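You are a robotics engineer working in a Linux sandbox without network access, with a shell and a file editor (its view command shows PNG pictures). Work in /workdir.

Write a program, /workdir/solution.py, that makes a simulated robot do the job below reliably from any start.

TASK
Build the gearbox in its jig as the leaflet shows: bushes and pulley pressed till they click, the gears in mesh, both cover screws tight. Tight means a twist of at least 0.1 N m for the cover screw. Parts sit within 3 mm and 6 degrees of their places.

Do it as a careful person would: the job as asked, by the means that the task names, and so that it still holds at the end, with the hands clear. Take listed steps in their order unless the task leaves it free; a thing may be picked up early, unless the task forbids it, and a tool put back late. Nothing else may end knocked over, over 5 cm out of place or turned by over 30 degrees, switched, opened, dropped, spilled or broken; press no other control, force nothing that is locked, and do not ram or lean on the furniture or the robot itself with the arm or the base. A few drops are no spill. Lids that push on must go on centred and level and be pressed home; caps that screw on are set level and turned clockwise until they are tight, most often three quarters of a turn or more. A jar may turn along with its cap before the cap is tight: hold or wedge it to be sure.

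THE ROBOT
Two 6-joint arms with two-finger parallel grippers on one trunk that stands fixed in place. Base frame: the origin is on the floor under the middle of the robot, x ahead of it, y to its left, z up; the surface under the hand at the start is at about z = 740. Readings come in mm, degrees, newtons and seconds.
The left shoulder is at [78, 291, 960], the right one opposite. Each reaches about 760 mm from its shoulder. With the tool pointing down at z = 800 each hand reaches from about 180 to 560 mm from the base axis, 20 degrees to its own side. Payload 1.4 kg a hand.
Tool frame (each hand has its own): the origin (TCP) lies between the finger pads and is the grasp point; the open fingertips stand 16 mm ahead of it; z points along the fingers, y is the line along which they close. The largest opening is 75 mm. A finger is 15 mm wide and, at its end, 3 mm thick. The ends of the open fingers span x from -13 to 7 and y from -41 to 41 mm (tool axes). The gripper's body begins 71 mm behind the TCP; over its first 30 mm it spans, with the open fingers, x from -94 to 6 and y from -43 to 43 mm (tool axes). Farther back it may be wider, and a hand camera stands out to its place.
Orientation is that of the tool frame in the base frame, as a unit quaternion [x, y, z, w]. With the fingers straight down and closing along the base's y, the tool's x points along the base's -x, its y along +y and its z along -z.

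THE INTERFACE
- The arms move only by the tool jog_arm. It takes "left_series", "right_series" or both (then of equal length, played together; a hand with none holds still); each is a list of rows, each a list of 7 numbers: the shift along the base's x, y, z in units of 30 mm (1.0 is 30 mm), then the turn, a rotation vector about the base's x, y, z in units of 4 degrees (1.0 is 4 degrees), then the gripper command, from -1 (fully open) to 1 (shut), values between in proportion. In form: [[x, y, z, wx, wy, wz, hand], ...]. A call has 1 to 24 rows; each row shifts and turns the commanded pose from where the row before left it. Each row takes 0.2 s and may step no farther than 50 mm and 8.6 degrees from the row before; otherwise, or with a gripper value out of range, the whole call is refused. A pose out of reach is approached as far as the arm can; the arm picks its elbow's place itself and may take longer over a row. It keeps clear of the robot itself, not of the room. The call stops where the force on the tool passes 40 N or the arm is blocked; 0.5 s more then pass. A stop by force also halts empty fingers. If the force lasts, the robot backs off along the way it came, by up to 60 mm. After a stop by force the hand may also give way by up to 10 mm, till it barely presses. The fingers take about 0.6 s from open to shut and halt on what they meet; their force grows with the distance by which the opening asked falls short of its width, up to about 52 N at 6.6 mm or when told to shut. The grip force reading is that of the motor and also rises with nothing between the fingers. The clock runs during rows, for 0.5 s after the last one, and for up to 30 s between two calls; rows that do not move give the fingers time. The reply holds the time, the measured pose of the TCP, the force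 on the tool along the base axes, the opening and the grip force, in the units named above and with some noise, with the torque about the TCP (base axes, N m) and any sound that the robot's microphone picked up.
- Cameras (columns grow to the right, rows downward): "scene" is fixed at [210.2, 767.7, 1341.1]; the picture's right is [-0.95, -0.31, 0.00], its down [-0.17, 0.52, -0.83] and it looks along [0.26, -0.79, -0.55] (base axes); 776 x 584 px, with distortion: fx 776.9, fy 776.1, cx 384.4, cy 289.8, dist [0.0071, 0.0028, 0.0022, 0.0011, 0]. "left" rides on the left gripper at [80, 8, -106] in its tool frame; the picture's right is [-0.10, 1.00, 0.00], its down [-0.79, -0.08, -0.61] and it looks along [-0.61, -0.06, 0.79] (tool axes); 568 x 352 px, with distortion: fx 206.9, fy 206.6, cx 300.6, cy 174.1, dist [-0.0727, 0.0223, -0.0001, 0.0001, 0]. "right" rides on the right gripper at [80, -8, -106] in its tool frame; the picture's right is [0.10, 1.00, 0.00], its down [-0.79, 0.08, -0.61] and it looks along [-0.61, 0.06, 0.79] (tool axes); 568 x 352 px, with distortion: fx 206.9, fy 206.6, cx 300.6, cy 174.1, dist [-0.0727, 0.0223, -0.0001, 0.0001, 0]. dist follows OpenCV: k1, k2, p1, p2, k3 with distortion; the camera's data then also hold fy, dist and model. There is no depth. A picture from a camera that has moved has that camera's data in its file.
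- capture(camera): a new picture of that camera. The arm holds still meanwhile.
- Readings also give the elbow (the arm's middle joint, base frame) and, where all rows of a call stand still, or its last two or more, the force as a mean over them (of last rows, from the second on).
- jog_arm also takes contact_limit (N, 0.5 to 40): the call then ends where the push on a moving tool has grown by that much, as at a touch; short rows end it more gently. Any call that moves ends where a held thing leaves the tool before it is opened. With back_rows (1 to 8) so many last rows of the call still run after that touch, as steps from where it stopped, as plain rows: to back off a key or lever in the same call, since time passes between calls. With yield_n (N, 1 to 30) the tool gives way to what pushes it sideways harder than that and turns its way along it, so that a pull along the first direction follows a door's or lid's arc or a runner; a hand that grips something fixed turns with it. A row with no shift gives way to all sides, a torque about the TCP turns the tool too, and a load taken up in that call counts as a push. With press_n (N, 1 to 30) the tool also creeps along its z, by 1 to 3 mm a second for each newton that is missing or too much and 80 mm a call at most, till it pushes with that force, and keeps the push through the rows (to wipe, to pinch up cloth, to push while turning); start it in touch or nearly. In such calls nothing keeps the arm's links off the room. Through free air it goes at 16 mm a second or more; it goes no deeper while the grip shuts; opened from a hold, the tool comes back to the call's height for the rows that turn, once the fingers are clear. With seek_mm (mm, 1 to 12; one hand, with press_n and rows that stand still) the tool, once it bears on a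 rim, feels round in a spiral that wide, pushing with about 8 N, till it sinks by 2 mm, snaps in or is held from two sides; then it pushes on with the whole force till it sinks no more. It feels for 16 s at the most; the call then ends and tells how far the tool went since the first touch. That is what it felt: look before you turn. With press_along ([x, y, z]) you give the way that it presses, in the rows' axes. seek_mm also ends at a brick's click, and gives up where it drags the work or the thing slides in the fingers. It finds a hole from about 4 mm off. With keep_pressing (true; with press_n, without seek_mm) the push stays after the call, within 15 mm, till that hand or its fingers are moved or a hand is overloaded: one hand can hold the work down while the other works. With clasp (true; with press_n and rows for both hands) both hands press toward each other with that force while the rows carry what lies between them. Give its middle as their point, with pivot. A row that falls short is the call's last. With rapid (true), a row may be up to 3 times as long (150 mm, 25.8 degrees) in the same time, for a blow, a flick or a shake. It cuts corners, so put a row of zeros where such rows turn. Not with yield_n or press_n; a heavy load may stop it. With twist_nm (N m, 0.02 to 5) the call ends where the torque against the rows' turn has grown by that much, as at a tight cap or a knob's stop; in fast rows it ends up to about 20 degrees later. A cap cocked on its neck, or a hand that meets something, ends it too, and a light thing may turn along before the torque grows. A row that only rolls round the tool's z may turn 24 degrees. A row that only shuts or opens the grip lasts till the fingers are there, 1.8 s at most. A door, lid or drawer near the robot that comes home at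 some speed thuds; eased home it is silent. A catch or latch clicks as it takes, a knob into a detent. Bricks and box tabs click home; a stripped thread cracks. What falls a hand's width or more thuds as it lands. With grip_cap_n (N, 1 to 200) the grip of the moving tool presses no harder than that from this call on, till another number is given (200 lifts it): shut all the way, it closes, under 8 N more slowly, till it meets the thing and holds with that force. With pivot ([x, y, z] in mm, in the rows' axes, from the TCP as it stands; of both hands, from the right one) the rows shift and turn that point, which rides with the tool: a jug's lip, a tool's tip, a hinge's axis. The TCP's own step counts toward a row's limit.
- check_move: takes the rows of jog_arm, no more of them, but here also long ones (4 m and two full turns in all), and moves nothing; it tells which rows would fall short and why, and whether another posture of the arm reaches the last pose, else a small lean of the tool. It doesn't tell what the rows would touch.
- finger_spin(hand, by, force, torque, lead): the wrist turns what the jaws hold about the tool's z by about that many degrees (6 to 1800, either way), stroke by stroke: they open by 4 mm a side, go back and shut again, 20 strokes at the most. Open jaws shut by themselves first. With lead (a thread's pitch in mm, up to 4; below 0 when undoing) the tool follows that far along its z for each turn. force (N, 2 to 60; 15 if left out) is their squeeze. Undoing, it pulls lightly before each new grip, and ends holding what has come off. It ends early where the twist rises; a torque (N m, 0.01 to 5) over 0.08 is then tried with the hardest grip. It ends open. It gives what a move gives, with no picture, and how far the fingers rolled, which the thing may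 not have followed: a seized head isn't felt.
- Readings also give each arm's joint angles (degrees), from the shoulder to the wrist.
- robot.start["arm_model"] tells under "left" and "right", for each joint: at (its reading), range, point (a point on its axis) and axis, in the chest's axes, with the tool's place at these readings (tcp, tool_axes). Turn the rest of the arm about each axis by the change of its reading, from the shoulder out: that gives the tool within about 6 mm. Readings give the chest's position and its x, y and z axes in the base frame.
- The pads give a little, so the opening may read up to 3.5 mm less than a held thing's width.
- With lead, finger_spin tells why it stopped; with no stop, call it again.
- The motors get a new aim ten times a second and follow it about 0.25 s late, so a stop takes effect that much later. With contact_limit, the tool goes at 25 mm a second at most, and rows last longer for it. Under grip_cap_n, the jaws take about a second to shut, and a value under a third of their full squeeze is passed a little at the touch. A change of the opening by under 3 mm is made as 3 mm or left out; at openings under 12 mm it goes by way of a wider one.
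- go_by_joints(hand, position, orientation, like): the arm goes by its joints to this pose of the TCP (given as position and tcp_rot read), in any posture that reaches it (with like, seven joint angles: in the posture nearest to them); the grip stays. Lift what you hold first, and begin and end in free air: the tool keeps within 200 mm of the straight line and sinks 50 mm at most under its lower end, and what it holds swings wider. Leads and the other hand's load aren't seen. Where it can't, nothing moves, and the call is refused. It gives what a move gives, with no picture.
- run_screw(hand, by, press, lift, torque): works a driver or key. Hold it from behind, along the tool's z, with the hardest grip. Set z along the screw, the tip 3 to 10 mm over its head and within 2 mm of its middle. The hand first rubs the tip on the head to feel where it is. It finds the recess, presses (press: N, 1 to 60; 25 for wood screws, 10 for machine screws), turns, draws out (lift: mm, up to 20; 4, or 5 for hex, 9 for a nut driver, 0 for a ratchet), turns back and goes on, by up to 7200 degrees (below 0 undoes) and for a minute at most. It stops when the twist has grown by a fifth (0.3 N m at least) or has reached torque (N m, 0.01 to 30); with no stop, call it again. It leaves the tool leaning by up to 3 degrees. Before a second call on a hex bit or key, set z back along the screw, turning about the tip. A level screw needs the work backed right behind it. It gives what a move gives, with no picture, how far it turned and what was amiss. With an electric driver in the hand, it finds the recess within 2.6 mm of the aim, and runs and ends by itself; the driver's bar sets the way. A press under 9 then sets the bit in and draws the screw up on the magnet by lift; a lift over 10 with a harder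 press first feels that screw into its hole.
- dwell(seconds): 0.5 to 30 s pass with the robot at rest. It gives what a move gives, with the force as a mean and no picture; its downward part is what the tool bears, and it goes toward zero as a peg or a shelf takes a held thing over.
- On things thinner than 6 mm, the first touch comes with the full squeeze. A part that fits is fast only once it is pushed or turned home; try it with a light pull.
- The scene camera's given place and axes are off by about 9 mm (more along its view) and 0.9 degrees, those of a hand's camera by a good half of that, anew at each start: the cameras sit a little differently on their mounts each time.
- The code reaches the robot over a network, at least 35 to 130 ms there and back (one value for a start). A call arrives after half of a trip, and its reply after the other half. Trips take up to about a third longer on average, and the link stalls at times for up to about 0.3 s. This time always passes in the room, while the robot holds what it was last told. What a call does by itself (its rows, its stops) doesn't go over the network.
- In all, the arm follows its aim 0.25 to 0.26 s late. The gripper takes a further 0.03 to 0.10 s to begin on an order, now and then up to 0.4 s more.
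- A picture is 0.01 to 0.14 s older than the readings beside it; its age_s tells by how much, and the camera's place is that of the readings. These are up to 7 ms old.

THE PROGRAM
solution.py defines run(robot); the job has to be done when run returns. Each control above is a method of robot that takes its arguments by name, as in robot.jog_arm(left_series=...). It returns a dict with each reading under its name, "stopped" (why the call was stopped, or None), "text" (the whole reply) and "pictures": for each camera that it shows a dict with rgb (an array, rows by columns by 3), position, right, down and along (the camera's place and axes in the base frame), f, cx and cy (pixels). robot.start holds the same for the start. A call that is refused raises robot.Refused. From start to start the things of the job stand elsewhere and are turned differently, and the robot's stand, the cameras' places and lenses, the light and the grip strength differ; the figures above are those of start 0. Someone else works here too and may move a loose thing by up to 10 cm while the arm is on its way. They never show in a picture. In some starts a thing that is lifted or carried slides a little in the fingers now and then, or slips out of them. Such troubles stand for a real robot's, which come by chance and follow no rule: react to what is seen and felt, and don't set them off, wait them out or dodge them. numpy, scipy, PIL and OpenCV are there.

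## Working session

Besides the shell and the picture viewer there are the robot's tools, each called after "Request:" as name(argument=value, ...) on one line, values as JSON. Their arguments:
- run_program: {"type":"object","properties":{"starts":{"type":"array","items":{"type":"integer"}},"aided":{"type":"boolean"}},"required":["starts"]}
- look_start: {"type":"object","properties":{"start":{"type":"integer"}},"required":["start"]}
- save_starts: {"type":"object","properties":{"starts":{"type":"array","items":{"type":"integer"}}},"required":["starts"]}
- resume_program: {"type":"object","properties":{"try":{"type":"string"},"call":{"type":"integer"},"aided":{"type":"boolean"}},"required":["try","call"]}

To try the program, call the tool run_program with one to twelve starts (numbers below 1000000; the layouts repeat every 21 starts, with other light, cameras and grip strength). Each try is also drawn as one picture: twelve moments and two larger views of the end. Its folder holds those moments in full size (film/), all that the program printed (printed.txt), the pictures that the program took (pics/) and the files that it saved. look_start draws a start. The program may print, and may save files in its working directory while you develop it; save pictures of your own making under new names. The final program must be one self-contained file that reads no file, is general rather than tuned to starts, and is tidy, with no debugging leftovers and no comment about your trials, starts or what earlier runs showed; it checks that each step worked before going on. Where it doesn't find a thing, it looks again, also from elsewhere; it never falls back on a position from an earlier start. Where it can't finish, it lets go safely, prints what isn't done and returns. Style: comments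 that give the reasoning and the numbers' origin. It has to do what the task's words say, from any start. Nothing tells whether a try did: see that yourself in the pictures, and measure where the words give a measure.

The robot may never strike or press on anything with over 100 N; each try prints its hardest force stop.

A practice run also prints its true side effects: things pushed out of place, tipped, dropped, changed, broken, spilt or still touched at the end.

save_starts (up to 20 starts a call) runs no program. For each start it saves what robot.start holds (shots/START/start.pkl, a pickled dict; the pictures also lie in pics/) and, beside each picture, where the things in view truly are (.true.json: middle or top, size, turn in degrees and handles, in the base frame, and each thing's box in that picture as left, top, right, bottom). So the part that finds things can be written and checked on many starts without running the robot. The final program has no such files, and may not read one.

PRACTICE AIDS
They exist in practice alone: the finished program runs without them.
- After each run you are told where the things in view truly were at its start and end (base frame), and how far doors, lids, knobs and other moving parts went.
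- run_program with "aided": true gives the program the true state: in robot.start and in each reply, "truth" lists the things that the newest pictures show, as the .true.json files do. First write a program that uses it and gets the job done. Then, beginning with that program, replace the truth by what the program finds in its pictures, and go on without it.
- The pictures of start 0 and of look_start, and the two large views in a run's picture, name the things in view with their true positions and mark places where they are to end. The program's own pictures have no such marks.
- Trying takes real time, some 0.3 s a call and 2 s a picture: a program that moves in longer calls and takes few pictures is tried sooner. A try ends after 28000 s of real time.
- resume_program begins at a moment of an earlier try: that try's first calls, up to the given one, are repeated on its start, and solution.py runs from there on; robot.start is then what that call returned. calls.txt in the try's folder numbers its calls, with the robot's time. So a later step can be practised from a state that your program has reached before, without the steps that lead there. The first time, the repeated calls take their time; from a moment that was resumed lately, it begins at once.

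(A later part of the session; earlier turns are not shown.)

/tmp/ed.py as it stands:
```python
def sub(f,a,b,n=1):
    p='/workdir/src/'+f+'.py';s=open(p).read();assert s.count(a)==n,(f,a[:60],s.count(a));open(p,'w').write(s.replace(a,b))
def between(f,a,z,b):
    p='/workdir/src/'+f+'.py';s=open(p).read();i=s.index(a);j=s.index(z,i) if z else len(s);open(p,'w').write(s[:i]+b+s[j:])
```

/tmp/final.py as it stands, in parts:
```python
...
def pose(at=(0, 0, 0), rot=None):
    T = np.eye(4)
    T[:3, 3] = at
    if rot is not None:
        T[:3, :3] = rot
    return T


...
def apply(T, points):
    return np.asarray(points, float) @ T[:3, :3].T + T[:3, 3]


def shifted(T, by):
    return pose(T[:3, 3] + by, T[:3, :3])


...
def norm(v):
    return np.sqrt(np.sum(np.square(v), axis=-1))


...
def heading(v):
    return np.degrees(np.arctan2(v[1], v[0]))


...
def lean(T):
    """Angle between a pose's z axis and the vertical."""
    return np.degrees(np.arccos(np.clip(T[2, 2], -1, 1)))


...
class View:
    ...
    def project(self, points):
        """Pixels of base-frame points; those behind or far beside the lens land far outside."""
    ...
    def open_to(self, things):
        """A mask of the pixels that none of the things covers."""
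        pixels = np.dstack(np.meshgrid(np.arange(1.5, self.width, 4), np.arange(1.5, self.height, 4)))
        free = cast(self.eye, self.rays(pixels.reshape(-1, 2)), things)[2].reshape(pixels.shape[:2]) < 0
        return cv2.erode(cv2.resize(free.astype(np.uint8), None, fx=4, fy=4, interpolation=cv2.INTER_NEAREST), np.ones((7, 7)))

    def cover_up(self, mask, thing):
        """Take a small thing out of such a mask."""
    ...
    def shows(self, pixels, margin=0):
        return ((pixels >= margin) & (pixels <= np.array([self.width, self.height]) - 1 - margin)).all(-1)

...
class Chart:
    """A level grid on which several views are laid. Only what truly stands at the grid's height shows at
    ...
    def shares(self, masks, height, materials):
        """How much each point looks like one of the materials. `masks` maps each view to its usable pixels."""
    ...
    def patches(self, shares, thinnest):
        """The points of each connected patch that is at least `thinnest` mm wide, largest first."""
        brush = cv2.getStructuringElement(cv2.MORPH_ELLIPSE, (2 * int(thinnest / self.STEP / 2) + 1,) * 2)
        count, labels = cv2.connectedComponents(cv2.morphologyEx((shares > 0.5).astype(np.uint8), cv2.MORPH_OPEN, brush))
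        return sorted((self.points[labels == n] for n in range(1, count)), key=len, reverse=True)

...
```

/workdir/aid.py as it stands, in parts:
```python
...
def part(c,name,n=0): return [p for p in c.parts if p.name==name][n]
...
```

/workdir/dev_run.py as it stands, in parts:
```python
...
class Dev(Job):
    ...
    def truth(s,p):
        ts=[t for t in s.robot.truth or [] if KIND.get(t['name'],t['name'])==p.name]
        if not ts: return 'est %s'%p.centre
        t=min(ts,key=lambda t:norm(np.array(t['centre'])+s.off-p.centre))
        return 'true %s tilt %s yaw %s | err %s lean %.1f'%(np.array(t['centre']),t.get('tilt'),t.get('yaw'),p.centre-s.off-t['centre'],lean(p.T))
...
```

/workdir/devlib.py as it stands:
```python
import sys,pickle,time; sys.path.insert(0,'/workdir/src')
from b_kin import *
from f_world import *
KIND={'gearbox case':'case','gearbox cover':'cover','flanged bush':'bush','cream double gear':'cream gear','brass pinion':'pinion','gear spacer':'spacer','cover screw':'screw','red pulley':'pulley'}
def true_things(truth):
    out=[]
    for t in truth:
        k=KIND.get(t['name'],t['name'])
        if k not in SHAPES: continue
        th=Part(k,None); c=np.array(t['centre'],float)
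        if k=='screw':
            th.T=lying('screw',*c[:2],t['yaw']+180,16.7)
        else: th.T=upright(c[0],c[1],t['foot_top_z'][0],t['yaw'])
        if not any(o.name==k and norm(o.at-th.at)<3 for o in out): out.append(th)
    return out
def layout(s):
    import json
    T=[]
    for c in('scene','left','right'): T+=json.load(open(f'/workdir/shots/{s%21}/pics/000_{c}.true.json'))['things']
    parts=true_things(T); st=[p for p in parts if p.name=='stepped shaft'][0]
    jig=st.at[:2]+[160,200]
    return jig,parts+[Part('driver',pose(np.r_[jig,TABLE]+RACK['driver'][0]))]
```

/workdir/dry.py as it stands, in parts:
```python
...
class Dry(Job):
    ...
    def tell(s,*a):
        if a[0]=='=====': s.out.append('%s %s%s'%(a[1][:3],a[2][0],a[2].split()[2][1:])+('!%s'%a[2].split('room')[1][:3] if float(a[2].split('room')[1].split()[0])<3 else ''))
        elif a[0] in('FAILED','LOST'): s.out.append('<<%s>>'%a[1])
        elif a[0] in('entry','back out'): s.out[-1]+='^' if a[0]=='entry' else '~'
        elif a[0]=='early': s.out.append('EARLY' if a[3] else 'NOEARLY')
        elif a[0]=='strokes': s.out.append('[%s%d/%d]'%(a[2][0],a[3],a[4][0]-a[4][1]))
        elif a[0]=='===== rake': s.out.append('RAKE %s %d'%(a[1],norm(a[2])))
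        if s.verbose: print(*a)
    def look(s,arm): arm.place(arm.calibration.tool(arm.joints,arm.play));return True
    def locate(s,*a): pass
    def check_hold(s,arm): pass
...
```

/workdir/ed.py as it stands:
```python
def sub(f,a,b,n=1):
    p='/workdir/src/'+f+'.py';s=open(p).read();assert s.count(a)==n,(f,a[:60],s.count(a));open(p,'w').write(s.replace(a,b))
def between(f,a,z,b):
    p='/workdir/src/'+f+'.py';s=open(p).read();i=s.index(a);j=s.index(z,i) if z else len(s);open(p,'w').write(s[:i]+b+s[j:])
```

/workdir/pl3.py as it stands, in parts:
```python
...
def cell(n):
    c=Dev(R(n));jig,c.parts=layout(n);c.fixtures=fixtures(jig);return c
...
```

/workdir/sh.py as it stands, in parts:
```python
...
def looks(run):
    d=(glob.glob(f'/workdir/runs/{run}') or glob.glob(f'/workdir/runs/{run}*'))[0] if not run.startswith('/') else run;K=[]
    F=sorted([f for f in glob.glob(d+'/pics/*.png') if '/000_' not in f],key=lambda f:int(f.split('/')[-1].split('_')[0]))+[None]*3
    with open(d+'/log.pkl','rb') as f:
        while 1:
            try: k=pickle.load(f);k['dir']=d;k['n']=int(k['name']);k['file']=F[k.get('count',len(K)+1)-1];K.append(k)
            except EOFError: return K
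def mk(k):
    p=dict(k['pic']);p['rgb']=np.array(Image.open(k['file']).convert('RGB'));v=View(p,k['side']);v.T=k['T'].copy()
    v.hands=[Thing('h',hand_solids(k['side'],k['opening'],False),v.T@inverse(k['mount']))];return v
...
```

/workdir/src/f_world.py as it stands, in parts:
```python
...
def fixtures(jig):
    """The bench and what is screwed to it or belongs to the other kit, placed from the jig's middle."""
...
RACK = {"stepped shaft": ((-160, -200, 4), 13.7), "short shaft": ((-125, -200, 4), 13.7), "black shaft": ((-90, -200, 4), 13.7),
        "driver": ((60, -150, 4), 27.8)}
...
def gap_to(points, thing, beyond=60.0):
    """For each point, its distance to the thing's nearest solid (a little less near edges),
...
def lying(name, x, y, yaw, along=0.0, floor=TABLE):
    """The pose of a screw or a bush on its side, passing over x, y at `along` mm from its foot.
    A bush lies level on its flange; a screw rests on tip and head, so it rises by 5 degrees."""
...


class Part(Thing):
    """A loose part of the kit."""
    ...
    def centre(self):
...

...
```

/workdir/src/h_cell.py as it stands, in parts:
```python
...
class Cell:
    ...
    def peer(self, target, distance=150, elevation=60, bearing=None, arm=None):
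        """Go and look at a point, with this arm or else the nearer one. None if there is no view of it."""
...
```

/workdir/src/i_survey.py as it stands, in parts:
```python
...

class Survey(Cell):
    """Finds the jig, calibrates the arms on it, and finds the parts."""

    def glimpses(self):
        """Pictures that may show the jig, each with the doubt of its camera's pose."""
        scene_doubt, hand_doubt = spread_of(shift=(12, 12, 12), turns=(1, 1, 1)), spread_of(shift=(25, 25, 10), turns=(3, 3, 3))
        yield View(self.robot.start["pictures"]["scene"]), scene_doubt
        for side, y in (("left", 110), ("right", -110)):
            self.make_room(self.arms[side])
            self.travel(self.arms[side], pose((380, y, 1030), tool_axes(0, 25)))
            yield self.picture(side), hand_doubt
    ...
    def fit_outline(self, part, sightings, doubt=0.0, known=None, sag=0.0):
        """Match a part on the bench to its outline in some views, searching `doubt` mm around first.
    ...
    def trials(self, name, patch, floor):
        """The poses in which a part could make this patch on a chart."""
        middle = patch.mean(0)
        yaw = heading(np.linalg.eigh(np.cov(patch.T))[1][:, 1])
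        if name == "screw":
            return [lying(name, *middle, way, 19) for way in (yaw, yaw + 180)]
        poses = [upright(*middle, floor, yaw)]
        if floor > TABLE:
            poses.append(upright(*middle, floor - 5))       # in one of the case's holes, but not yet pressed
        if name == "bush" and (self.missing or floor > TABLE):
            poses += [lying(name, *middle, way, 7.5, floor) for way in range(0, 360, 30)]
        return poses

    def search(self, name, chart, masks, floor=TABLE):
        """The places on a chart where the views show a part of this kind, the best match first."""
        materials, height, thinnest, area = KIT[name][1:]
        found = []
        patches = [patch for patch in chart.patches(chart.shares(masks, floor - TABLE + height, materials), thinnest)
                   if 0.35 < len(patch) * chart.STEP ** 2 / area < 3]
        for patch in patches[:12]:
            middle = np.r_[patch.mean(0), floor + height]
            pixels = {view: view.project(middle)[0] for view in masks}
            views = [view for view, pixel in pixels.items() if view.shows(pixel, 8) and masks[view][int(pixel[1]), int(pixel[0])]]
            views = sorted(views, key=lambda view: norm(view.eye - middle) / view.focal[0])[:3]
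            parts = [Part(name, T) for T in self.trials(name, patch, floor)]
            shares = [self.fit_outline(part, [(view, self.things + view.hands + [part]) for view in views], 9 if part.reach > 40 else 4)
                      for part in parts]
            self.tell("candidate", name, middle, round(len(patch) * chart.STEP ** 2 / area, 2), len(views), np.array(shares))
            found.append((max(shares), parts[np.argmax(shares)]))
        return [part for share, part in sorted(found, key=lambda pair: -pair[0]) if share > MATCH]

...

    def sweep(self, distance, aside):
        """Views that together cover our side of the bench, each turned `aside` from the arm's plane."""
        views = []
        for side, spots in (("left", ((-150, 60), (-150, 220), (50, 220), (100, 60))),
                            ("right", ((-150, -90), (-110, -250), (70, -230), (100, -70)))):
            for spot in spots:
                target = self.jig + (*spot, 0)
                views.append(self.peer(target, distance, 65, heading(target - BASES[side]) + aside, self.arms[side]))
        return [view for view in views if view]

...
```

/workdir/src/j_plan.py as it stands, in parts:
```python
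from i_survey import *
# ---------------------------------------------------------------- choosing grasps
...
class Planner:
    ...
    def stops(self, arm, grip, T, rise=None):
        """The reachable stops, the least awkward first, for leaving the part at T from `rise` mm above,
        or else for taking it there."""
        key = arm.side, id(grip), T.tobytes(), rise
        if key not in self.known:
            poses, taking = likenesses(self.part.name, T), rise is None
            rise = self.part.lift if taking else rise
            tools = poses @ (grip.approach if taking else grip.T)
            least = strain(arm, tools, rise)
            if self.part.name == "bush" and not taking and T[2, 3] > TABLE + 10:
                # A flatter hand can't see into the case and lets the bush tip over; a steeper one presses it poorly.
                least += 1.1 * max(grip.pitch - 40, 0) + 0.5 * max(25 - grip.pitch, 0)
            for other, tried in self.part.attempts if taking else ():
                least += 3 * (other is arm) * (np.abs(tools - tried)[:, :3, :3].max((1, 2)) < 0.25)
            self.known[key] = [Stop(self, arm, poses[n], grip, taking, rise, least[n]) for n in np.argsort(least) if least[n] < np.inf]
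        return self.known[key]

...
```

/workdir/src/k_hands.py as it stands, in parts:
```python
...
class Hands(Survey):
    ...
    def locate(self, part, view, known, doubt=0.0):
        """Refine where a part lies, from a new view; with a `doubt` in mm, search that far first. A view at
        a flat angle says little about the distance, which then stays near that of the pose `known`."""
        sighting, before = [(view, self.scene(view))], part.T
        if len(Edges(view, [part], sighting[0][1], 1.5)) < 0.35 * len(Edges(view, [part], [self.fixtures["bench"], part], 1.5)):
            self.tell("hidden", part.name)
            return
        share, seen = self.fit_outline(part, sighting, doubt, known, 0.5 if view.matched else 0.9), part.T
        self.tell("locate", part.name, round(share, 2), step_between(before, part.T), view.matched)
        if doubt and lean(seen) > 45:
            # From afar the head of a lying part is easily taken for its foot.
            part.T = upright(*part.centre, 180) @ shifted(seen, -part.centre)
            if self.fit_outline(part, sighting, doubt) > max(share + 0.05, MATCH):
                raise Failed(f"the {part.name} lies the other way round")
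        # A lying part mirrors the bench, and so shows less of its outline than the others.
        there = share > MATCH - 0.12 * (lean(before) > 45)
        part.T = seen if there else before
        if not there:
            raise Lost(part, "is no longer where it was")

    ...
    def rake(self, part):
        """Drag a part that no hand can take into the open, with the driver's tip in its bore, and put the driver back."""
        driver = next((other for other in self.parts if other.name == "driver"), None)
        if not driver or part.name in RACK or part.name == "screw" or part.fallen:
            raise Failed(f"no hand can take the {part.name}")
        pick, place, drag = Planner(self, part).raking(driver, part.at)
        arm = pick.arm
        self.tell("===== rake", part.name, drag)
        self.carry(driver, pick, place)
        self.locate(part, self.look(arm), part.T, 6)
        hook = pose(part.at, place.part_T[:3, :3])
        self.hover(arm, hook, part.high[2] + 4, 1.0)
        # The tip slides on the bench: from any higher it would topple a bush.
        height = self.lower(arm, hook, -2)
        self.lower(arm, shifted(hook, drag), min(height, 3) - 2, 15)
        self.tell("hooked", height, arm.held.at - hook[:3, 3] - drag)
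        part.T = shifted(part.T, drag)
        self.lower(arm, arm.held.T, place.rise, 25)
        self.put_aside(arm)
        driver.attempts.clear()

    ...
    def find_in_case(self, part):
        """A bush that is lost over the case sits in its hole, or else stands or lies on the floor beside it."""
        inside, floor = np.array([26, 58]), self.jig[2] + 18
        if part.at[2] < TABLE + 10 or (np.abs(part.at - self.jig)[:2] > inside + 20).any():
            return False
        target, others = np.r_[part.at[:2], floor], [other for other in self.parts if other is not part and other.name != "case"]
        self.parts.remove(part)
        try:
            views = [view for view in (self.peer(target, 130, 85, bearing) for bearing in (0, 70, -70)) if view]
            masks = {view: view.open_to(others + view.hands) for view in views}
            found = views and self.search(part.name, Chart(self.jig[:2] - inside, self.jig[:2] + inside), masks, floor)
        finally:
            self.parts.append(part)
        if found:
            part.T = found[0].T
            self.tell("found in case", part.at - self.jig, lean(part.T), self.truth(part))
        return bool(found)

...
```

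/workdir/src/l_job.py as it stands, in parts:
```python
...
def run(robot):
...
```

```bash
cd /workdir && grep -n "def layout" -A22 devlib.py | cut -c1-220; cat > sv.py <<'E'
"""offline first-survey data for logged runs"""
from sh import *
from devlib import layout
import os
JIG={0:(540,40),12:(540,40),15:(540,40),1:(590,-10),2:(590,-10),20:(590,-10),3:(540,90),4:(490,90),5:(490,-10),6:(490,40),19:(490,40),7:(590,-60),16:(590,-60),18:(590,-60),8:(490,-60),17:(490,-60),9:(540,-10),11:(540,-10),10:(590,-110),13:(540,-60),14:(540,-110)}
RUNS=sorted(d.split('/')[-2] for d in glob.glob('/workdir/runs/0[34][0-9]_*/log.pkl') if int(d.split('/')[-2][:3]) in (31,32,33,35,37,38,39,41))
def load(run):
    K=looks(run);n=next((i for i,k in enumerate(K) if len(k['parts'])>4),len(K));K=K[:min(n,24)]
    L=int(run.split('start')[1])%21
    c=Survey.__new__(Survey);c.fixtures=fixtures(K[0]['jig'][:2]);c.parts=[Part(n,pose(c.jig+at)) for n,(at,_) in RACK.items()];c.keep_off=[];c.missing=[];c.landmarks=[]
    off=c.jig-[*JIG[L],740]
    true=[p for p in layout(L)[1] if p.name not in RACK]
    for p in true: p.T=shifted(p.T,off)
    return c,[mk(k) for k in K],true
E
python3 -c "
from sv import *
print(len(RUNS));c,vs,tr=load('041_start203');print(len(vs),[(p.name,p.centre.round()) for p in tr])"
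```

```text
16:def layout(s):
17-    import json
18-    T=[]
19-    for c in('scene','left','right'): T+=json.load(open(f'/workdir/shots/{s%21}/pics/000_{c}.true.json'))['things']
20-    parts=true_things(T); st=[p for p in parts if p.name=='stepped shaft'][0]
21-    jig=st.at[:2]+[160,200]
22-    return jig,parts+[Part('driver',pose(np.r_[jig,TABLE]+RACK['driver'][0]))]
62
23 [('case', array([362.,  69., 753.])), ('pinion', array([ 420., -259.,  753.])), ('cream gear', array([ 412., -181.,  753.])), ('spacer', array([ 320., -204.,  744.])), ('blue gear', array([ 528., -256.,  748.])), ('cover', array([510.,  87., 752.])), ('bush', array([ 410., -128.,  747.])), ('bush', array([ 560., -392.,  747.])), ('bush', array([ 332., -243.,  747.])), ('screw', array([442., -37., 744.])), ('screw', array([ 597., -100.,  744.])), ('pulley', array([596., 115., 747.]))]
```

```bash
cd /workdir && sed -n 1,15p devlib.py | cut -c1-260; cat > sv1.py <<'E'
from sv import *
def fill(part,views,materials):
    pts=apply(part.T,np.outer(np.arange(3,32,2.),UP));out=[]
    for v in views:
        px=v.project(pts);ok=v.shows(px,2);u,w=np.rint(px[ok]).astype(int).T
        out.append(v.likely[w,u][:,materials].max(1).mean()/255 if ok.any() else np.nan)
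    return np.nanmean(out) if out else 0
R=[]
for run in RUNS[int(sys.argv[1])::2]:
    try: c,vs,true=load(run)
    except Exception as e: print(run,e);continue
    c.parts+=[p for p in true if p.name!='screw'];ts=[p for p in true if p.name=='screw']
    standing=[t for n,t in c.fixtures.items() if n not in('bench','leaflet')]
    masks={v:v.open_to(standing+v.hands) for v in vs};chart=Chart(*(c.jig[:2]+OUR_SIDE))
    for p in c.parts:
        for v in vs: v.cover_up(masks[v],p)
    del c.fixtures['leaflet']
    materials,height,thinnest,area=KIT['screw'][1:]
    for patch in [p for p in chart.patches(chart.shares(masks,height,materials),thinnest) if .35<len(p)*2.25/area<3][:12]:
        middle=np.r_[patch.mean(0),TABLE+height]
        px={v:v.project(middle)[0] for v in masks}
        views=sorted([v for v,p in px.items() if v.shows(p,8) and masks[v][int(p[1]),int(p[0])]],key=lambda v:norm(v.eye-middle))[:3]
        parts=[Part('screw',T) for T in c.trials('screw',patch,TABLE)]
        sh=[c.fit_outline(p,[(v,c.things+v.hands+[p]) for v in views],4) for p in parts]
        b=parts[np.argmax(sh)];d=min(norm((b.centre-t.centre)[:2]) for t in ts)
        print(run,'TRUE ' if d<15 else 'false',(middle-c.jig)[:2].round(),'area %.2f n%d share %.2f/%.2f fill %.2f d %.1f dist %.0f'%(len(patch)*2.25/area,len(views),max(sh),min(sh),fill(b,views,materials),d,min([norm(v.eye-middle) for v in views],default=0)),flush=True)
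E
(OMP_NUM_THREADS=1 python3 sv1.py 0 > d0.txt 2>&1 &); OMP_NUM_THREADS=1 timeout 560 python3 sv1.py 1 > d1.txt 2>&1; sleep 8; cat d0.txt d1.txt | grep TRUE | sort -t' ' -k1 | awk '{for(i=1;i<=NF;i++) if($i=="share") print $(i+1), $0}' | sort -n | cut -d' ' -f2- | head -22; cat d0.txt d1.txt | grep -c TRUE;  cat d0.txt d1.txt | grep -c false; cat d0.txt d1.txt | grep false | awk '{for(i=1;i<=NF;i++) if($i=="share") print $(i+1), $0}' | sort -rn | cut -d' ' -f2- | head -16
```

```text
import sys,pickle,time; sys.path.insert(0,'/workdir/src')
from b_kin import *
from f_world import *
KIND={'gearbox case':'case','gearbox cover':'cover','flanged bush':'bush','cream double gear':'cream gear','brass pinion':'pinion','gear spacer':'spacer','cover screw':'screw','red pulley':'pulley'}
def true_things(truth):
    out=[]
    for t in truth:
        k=KIND.get(t['name'],t['name'])
        if k not in SHAPES: continue
        th=Part(k,None); c=np.array(t['centre'],float)
        if k=='screw':
            th.T=lying('screw',*c[:2],t['yaw']+180,16.7)
        else: th.T=upright(c[0],c[1],t['foot_top_z'][0],t['yaw'])
        if not any(o.name==k and norm(o.at-th.at)<3 for o in out): out.append(th)
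    return out
035_start9 TRUE  [ 73. -82.] area 2.14 n3 share 0.32/0.21 fill 0.86 d 1.0 dist 209
032_start1 TRUE  [-64.  30.] area 1.69 n3 share 0.39/0.27 fill 0.68 d 1.5 dist 172
031_start1 TRUE  [-64.  30.] area 1.68 n3 share 0.40/0.25 fill 0.68 d 1.3 dist 172
041_start203 TRUE  [-93.  77.] area 1.65 n3 share 0.43/0.35 fill 1.00 d 1.1 dist 183
031_start14 TRUE  [-92.  77.] area 1.59 n3 share 0.45/0.39 fill 1.00 d 0.9 dist 184
039_start100 TRUE  [-227.  -69.] area 0.69 n3 share 0.46/0.41 fill 0.68 d 11.4 dist 257
038_start100 TRUE  [-227.  -69.] area 0.69 n3 share 0.47/0.46 fill 0.80 d 6.4 dist 258
037_start100 TRUE  [-227.  -69.] area 0.68 n3 share 0.48/0.40 fill 0.69 d 11.5 dist 259
033_start16 TRUE  [-226.  -69.] area 0.75 n3 share 0.48/0.42 fill 0.81 d 7.2 dist 264
035_start10 TRUE  [-191. -248.] area 2.45 n3 share 0.49/0.47 fill 0.88 d 2.4 dist 329
032_start14 TRUE  [-92.  77.] area 1.57 n3 share 0.52/0.26 fill 1.00 d 0.8 dist 180
033_start15 TRUE  [  47. -213.] area 1.73 n3 share 0.52/0.43 fill 0.70 d 0.5 dist 215
032_start4 TRUE  [-90. -25.] area 1.79 n3 share 0.53/0.40 fill 1.00 d 0.2 dist 155
033_start2 TRUE  [-84. -49.] area 1.66 n3 share 0.55/0.25 fill 1.00 d 1.6 dist 171
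039_start2 TRUE  [-84. -49.] area 1.70 n3 share 0.55/0.27 fill 0.99 d 1.2 dist 171
032_start5 TRUE  [   3. -150.] area 1.99 n3 share 0.55/0.40 fill 1.00 d 0.6 dist 232
035_start2 TRUE  [-84. -49.] area 1.71 n3 share 0.56/0.28 fill 1.00 d 1.4 dist 170
031_start5 TRUE  [   4. -150.] area 2.05 n3 share 0.56/0.34 fill 1.00 d 0.8 dist 233
039_start16 TRUE  [-227.  -69.] area 0.74 n3 share 0.56/0.45 fill 1.00 d 0.5 dist 280
031_start8 TRUE  [-175. -160.] area 2.04 n3 share 0.56/0.46 fill 0.98 d 1.8 dist 270
035_start16 TRUE  [-227.  -69.] area 0.75 n3 share 0.56/0.50 fill 1.00 d 3.0 dist 280
035_start8 TRUE  [-176. -160.] area 2.02 n3 share 0.56/0.51 fill 1.00 d 1.4 dist 271
122
69
035_start9 false [ -35. -308.] area 0.53 n3 share 0.47/0.27 fill 0.89 d 31.8 dist 390
033_start9 false [ -34. -308.] area 0.42 n3 share 0.44/0.40 fill 0.78 d 32.8 dist 388
032_start4 false [167. 230.] area 0.90 n1 share 0.38/0.29 fill 1.00 d 369.6 dist 566
033_start8 false [-184. -306.] area 0.68 n3 share 0.36/0.26 fill 0.76 d 69.9 dist 411
041_start203 false [ -34. -308.] area 0.45 n3 share 0.34/0.31 fill 0.93 d 344.8 dist 415
031_start14 false [ -34. -308.] area 0.42 n2 share 0.34/0.27 fill 0.84 d 344.0 dist 410
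039_start101 false [-186. -308.] area 0.38 n3 share 0.34/0.20 fill 0.93 d 221.6 dist 417
039_start43 false [ 63. 308.] area 1.15 n3 share 0.33/0.32 fill 0.96 d 310.0 dist 426
038_start3 false [-232.  286.] area 0.38 n1 share 0.33/0.24 fill 0.44 d 224.7 dist 372
039_start20 false [-184. -305.] area 0.65 n3 share 0.33/0.22 fill 0.71 d 168.8 dist 461
041_start203 false [ 21. 180.] area 0.76 n1 share 0.32/0.24 fill 0.68 d 153.2 dist 215
033_start3 false [-232.  288.] area 0.40 n1 share 0.32/0.19 fill 0.48 d 225.0 dist 373
033_start13 false [-232.  292.] area 0.64 n3 share 0.31/0.15 fill 0.22 d 465.0 dist 369
039_start100 false [-183. -308.] area 0.49 n3 share 0.30/0.14 fill 0.53 d 246.1 dist 402
033_start7 false [-184. -308.] area 0.44 n3 share 0.30/0.12 fill 0.72 d 157.2 dist 471
039_start2 false [ 51. 309.] area 0.85 n3 share 0.29/0.23 fill 0.92 d 389.3 dist 365
```

```bash
cd /workdir && python3 - <<'E'
from ed import *
sub('i_survey', '''            return [lying(name, *middle, way, 19) for way in (yaw, yaw + 180)]
''', '''            # Of a screw whose head overhangs the bench's edge, the chart shows only the shank.
            return [lying(name, *middle, way, along) for way in (yaw, yaw + 180) for along in (19, 9)]
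''')
sub('i_survey', '''        """The places on a chart where the views show a part of this kind, the best match first."""''',
 '''        """The parts of this kind that the views show on a chart, each after the share that matches, the best first."""''')
between('i_survey', '''        return [part for share, part in sorted(found''', '    def sweep(self', '''        return sorted([pair for pair in found if pair[0] > least_match(pair[1])], key=lambda pair: -pair[0])

    def masks_for(self, views):
        """For each view, the pixels that show neither a hand nor anything that is known to stand on the bench."""
        standing = [thing for name, thing in self.fixtures.items() if name != "bench"]
        masks = {view: view.open_to(standing + view.hands) for view in views}
        for part, view in itertools.product(self.parts, views):
            view.cover_up(masks[view], part)
        return masks

    def look_closer(self, part, low, high):
        """The part as a close look shows it between two corners, or None if it is not there."""
        view, middle = self.peer(part.centre, 140, 75), part.centre[:2]
        found = view and self.search(part.name, Chart(np.maximum(middle - 35, low), np.minimum(middle + 35, high)), self.masks_for([view]))
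        self.tell("closer", part.name, part.centre, [(round(share, 2), self.truth(seen)) for share, seen in found or ()])
        return found[0][1] if found else None

    def find_in(self, views, wanted, low, high):
        """Add the parts named in `wanted` that the views show between two corners. Gives the names still wanted."""
        masks, chart, wanted = self.masks_for(views), Chart(low, high), list(wanted)
        for name in [name for name in KIT if name in wanted]:
            for share, part in self.search(name, chart, masks):
                if name not in wanted or any(gap_to(part.centre[None], other)[0] < 2 for other in self.parts):
                    continue
                # From afar, a blurred edge between brown and green looks as grey as a screw.
                if name == "screw" and share < MATCH + 0.15:
                    part = self.look_closer(part, low, high)
                if part:
                    wanted.remove(name)
                    self.parts.append(part)
                    for view in views:
                        view.cover_up(masks[view], part)
        return wanted

''')
sub('i_survey', '''

class Survey(Cell):''', '''

def least_match(part):
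    """The share of a part's outline that must match. A lying part mirrors the bench, and so shows less of it."""
    return MATCH - 0.12 * (lean(part.T) > 45)


class Survey(Cell):''')
sub('k_hands', '''        # A lying part mirrors the bench, and so shows less of its outline than the others.
        there = share > MATCH - 0.12 * (lean(before) > 45)
''', '''        there = share > least_match(part)
''')
sub('k_hands', 'part.T = found[0].T', 'part.T = found[0][1].T')
sub('k_hands', '''        driver = next((other for other in self.parts if other.name == "driver"), None)
        if not driver or''', '''        driver = next((other for other in self.parts if other.name == "driver"), None)
        view = part.name not in RACK and self.peer(part.centre, 150, 70)
        if view:
            self.locate(part, view, part.T, 6)
        if not driver or''')
sub('j_plan', '''            for other, tried in self.part.attempts if taking else ():
''', '''            if taking:
                # What overhangs the bench's edge hangs lower than reckoned, so the pads keep 8 mm inside it.
                under_pads = (tools @ (0, 0, 12, 1))[:, :3] * (1, 1, 0) + (TABLE - 15) * UP
                least += 2 * np.maximum(gap_to(under_pads, self.cell.fixtures["bench"]) + 8, 0)
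            for other, tried in self.part.attempts if taking else ():
''')
E
grep -n "def peer\|def look\b" dry.py; sed -i 's/    def locate(s,\*a): pass/    def locate(s,*a): pass\n    def peer(s,*a,**k): return None/' dry.py; OMP_NUM_THREADS=1 timeout 200 python3 dry.py 16 17 real | cut -c1-400
cat > sv2.py <<'E'
from sv import *
for run in [r for r in RUNS if int(r.split('start')[1])%21==16]+['041_start203']:
    c,vs,true=load(run);c.parts+=[p for p in true if p.name!='screw'];ts=[p for p in true if p.name=='screw'];del c.fixtures['leaflet']
    for sh,p in c.search('screw',Chart(*(c.jig[:2]+OUR_SIDE)),c.masks_for(vs)):
        print(run,round(sh,2),(p.centre-c.jig).round(),round(heading(p.T[:3,2])),'d %.1f'%min(norm((p.centre-t.centre)[:2]) for t in ts))
E
OMP_NUM_THREADS=1 python3 sv2.py
```

```text
31:    def look(s,arm): arm.place(arm.calibration.tool(arm.joints,arm.play));return True
16 L16 OK |EARLY|scr r45!2.7|cas r30^|bus r50~|bus r35|bus r35|bus r40|ste r35^|sho r35~|bla r30^|cre r35~^|pin r35|spa r45|blu r35|cov l65^^|scr l-30|[l45/90]|[l35/35]|scr r10|scr r-30|[r35/105]|[r25/35]|pul l45 t571 short0 cpu45
033_start16 0.74 [67. 79.  4.] -151 d 0.8
033_start16 0.62 [-236.  -72.    4.] -160 d 1.7
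033_start16 0.49 [-177. -320.    4.] -61 d 254.1
035_start16 0.75 [66. 79.  4.] -149 d 0.5
035_start16 0.69 [-170. -311.    4.] -20 d 247.6
035_start16 0.56 [-232.  -70.    4.] 27 d 3.0
037_start100 0.69 [66. 79.  4.] -150 d 0.4
037_start100 0.62 [-235.  -71.    4.] -159 d 1.3
038_start100 0.78 [67. 80.  4.] -149 d 1.4
038_start100 0.69 [-171. -313.    4.] -29 d 248.9
038_start100 0.63 [-235.  -72.    4.] -153 d 1.2
039_start100 0.71 [66. 79.  4.] -149 d 0.3
039_start100 0.54 [-235.  -71.    4.] -159 d 1.4
039_start100 0.38 [-174. -312.    4.] -38 d 247.4
039_start16 0.72 [66. 79.  4.] -149 d 0.4
039_start16 0.68 [-170. -311.    4.] -22 d 247.7
039_start16 0.57 [-235.  -72.    4.] -158 d 0.6
041_start203 0.66 [65. 15.  4.] 24 d 0.5
041_start203 0.43 [-91.  79.   4.] -137 d 1.1
041_start203 0.37 [ -37. -305.    4.] 103 d 335.3
```

```bash
cd /workdir && ls && wc -l src/*
```

```text
__pycache__
aid.py
ba.py
bad0.pkl
bad1.pkl
bs.py
build.py
cal1.py
cal2.py
cal3.py
cal4.py
cal5.py
cal6.py
cal7.py
cal8.py
cal9.py
cal_0.pkl
cal_1.pkl
cal_19.pkl
cal_5.pkl
camclear.py
camclear2.py
cmpcol.py
collect.py
crop.py
d0.txt
d1.txt
d2.txt
data0.py
data1.py
data2.py
data3.py
data4.py
dev.py
dev_run.py
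devlib.py
drv.py
drv2.py
drv3.py
dry.py
e1.py
e2.py
e3.py
e4.py
ed.py
ex1.py
ex10.py
ex11.py
ex12.py
ex13.py
ex14.py
ex15.py
ex16.py
ex17.py
ex18.py
ex19.py
ex2.py
ex20.py
ex21.py
ex3.py
ex4.py
ex5.py
ex6.py
ex7.py
ex8.py
ex9.py
fake.py
final_036.py
final_040.py
fing.py
fingers.pkl
fit_finger.py
fitbox.py
jj.py
jumps.py
kin0.py
labels.pkl
lag.py
lay.py
lay2.py
m0.py
m1.py
m2.py
m3.py
m4.py
mc0.txt
mc1.txt
mc_move.py
mont.py
near.py
old_colours.py
pics
pl1.py
pl2.py
pl3.py
pl4.py
plot.py
poses0.pkl
poses1.pkl
pv.py
res_035_start10.pkl
res_035_start11.pkl
res_035_start13.pkl
res_035_start15.pkl
res_035_start16.pkl
res_035_start17.pkl
res_035_start2.pkl
res_035_start20.pkl
res_035_start3.pkl
res_035_start7.pkl
res_035_start8.pkl
res_035_start9.pkl
res_037_start100.pkl
res_037_start101.pkl
resurvey.py
runs
samples.pkl
scr.py
seat.py
sh.py
sh2.py
shots
show.py
solution.py
src
src_bak_033
src_bak_035
src_bak_036
src_bak_037
src_bak_039
src_bak_040
src_bak_ctx10
src_bak_ctx14
src_bak_ctx6
src_bak_ctx8
start0
startviews.pkl
strokes.py
sv.py
sv1.py
sv2.py
t.py
t10.py
t11.py
t12.py
t7.py
t8.py
t9.py
t_find.py
t_leaf.py
t_ok.py
t_ok2.py
t_ok3.py
t_slide.py
t_swivel.py
tries.py
v
views.py
yawlog.py
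      6 src/0_head.py
      0 src/__pycache__
     99 src/a_base.py
     65 src/b_kin.py
    131 src/c_shapes.py
     45 src/d_colours.py
    323 src/e_vision.py
    157 src/f_world.py
    266 src/g_arm.py
    251 src/h_cell.py
    178 src/i_survey.py
    261 src/j_plan.py
    333 src/k_hands.py
    288 src/l_job.py
   2403 totalwc: src/__pycache__: Is a directory
```

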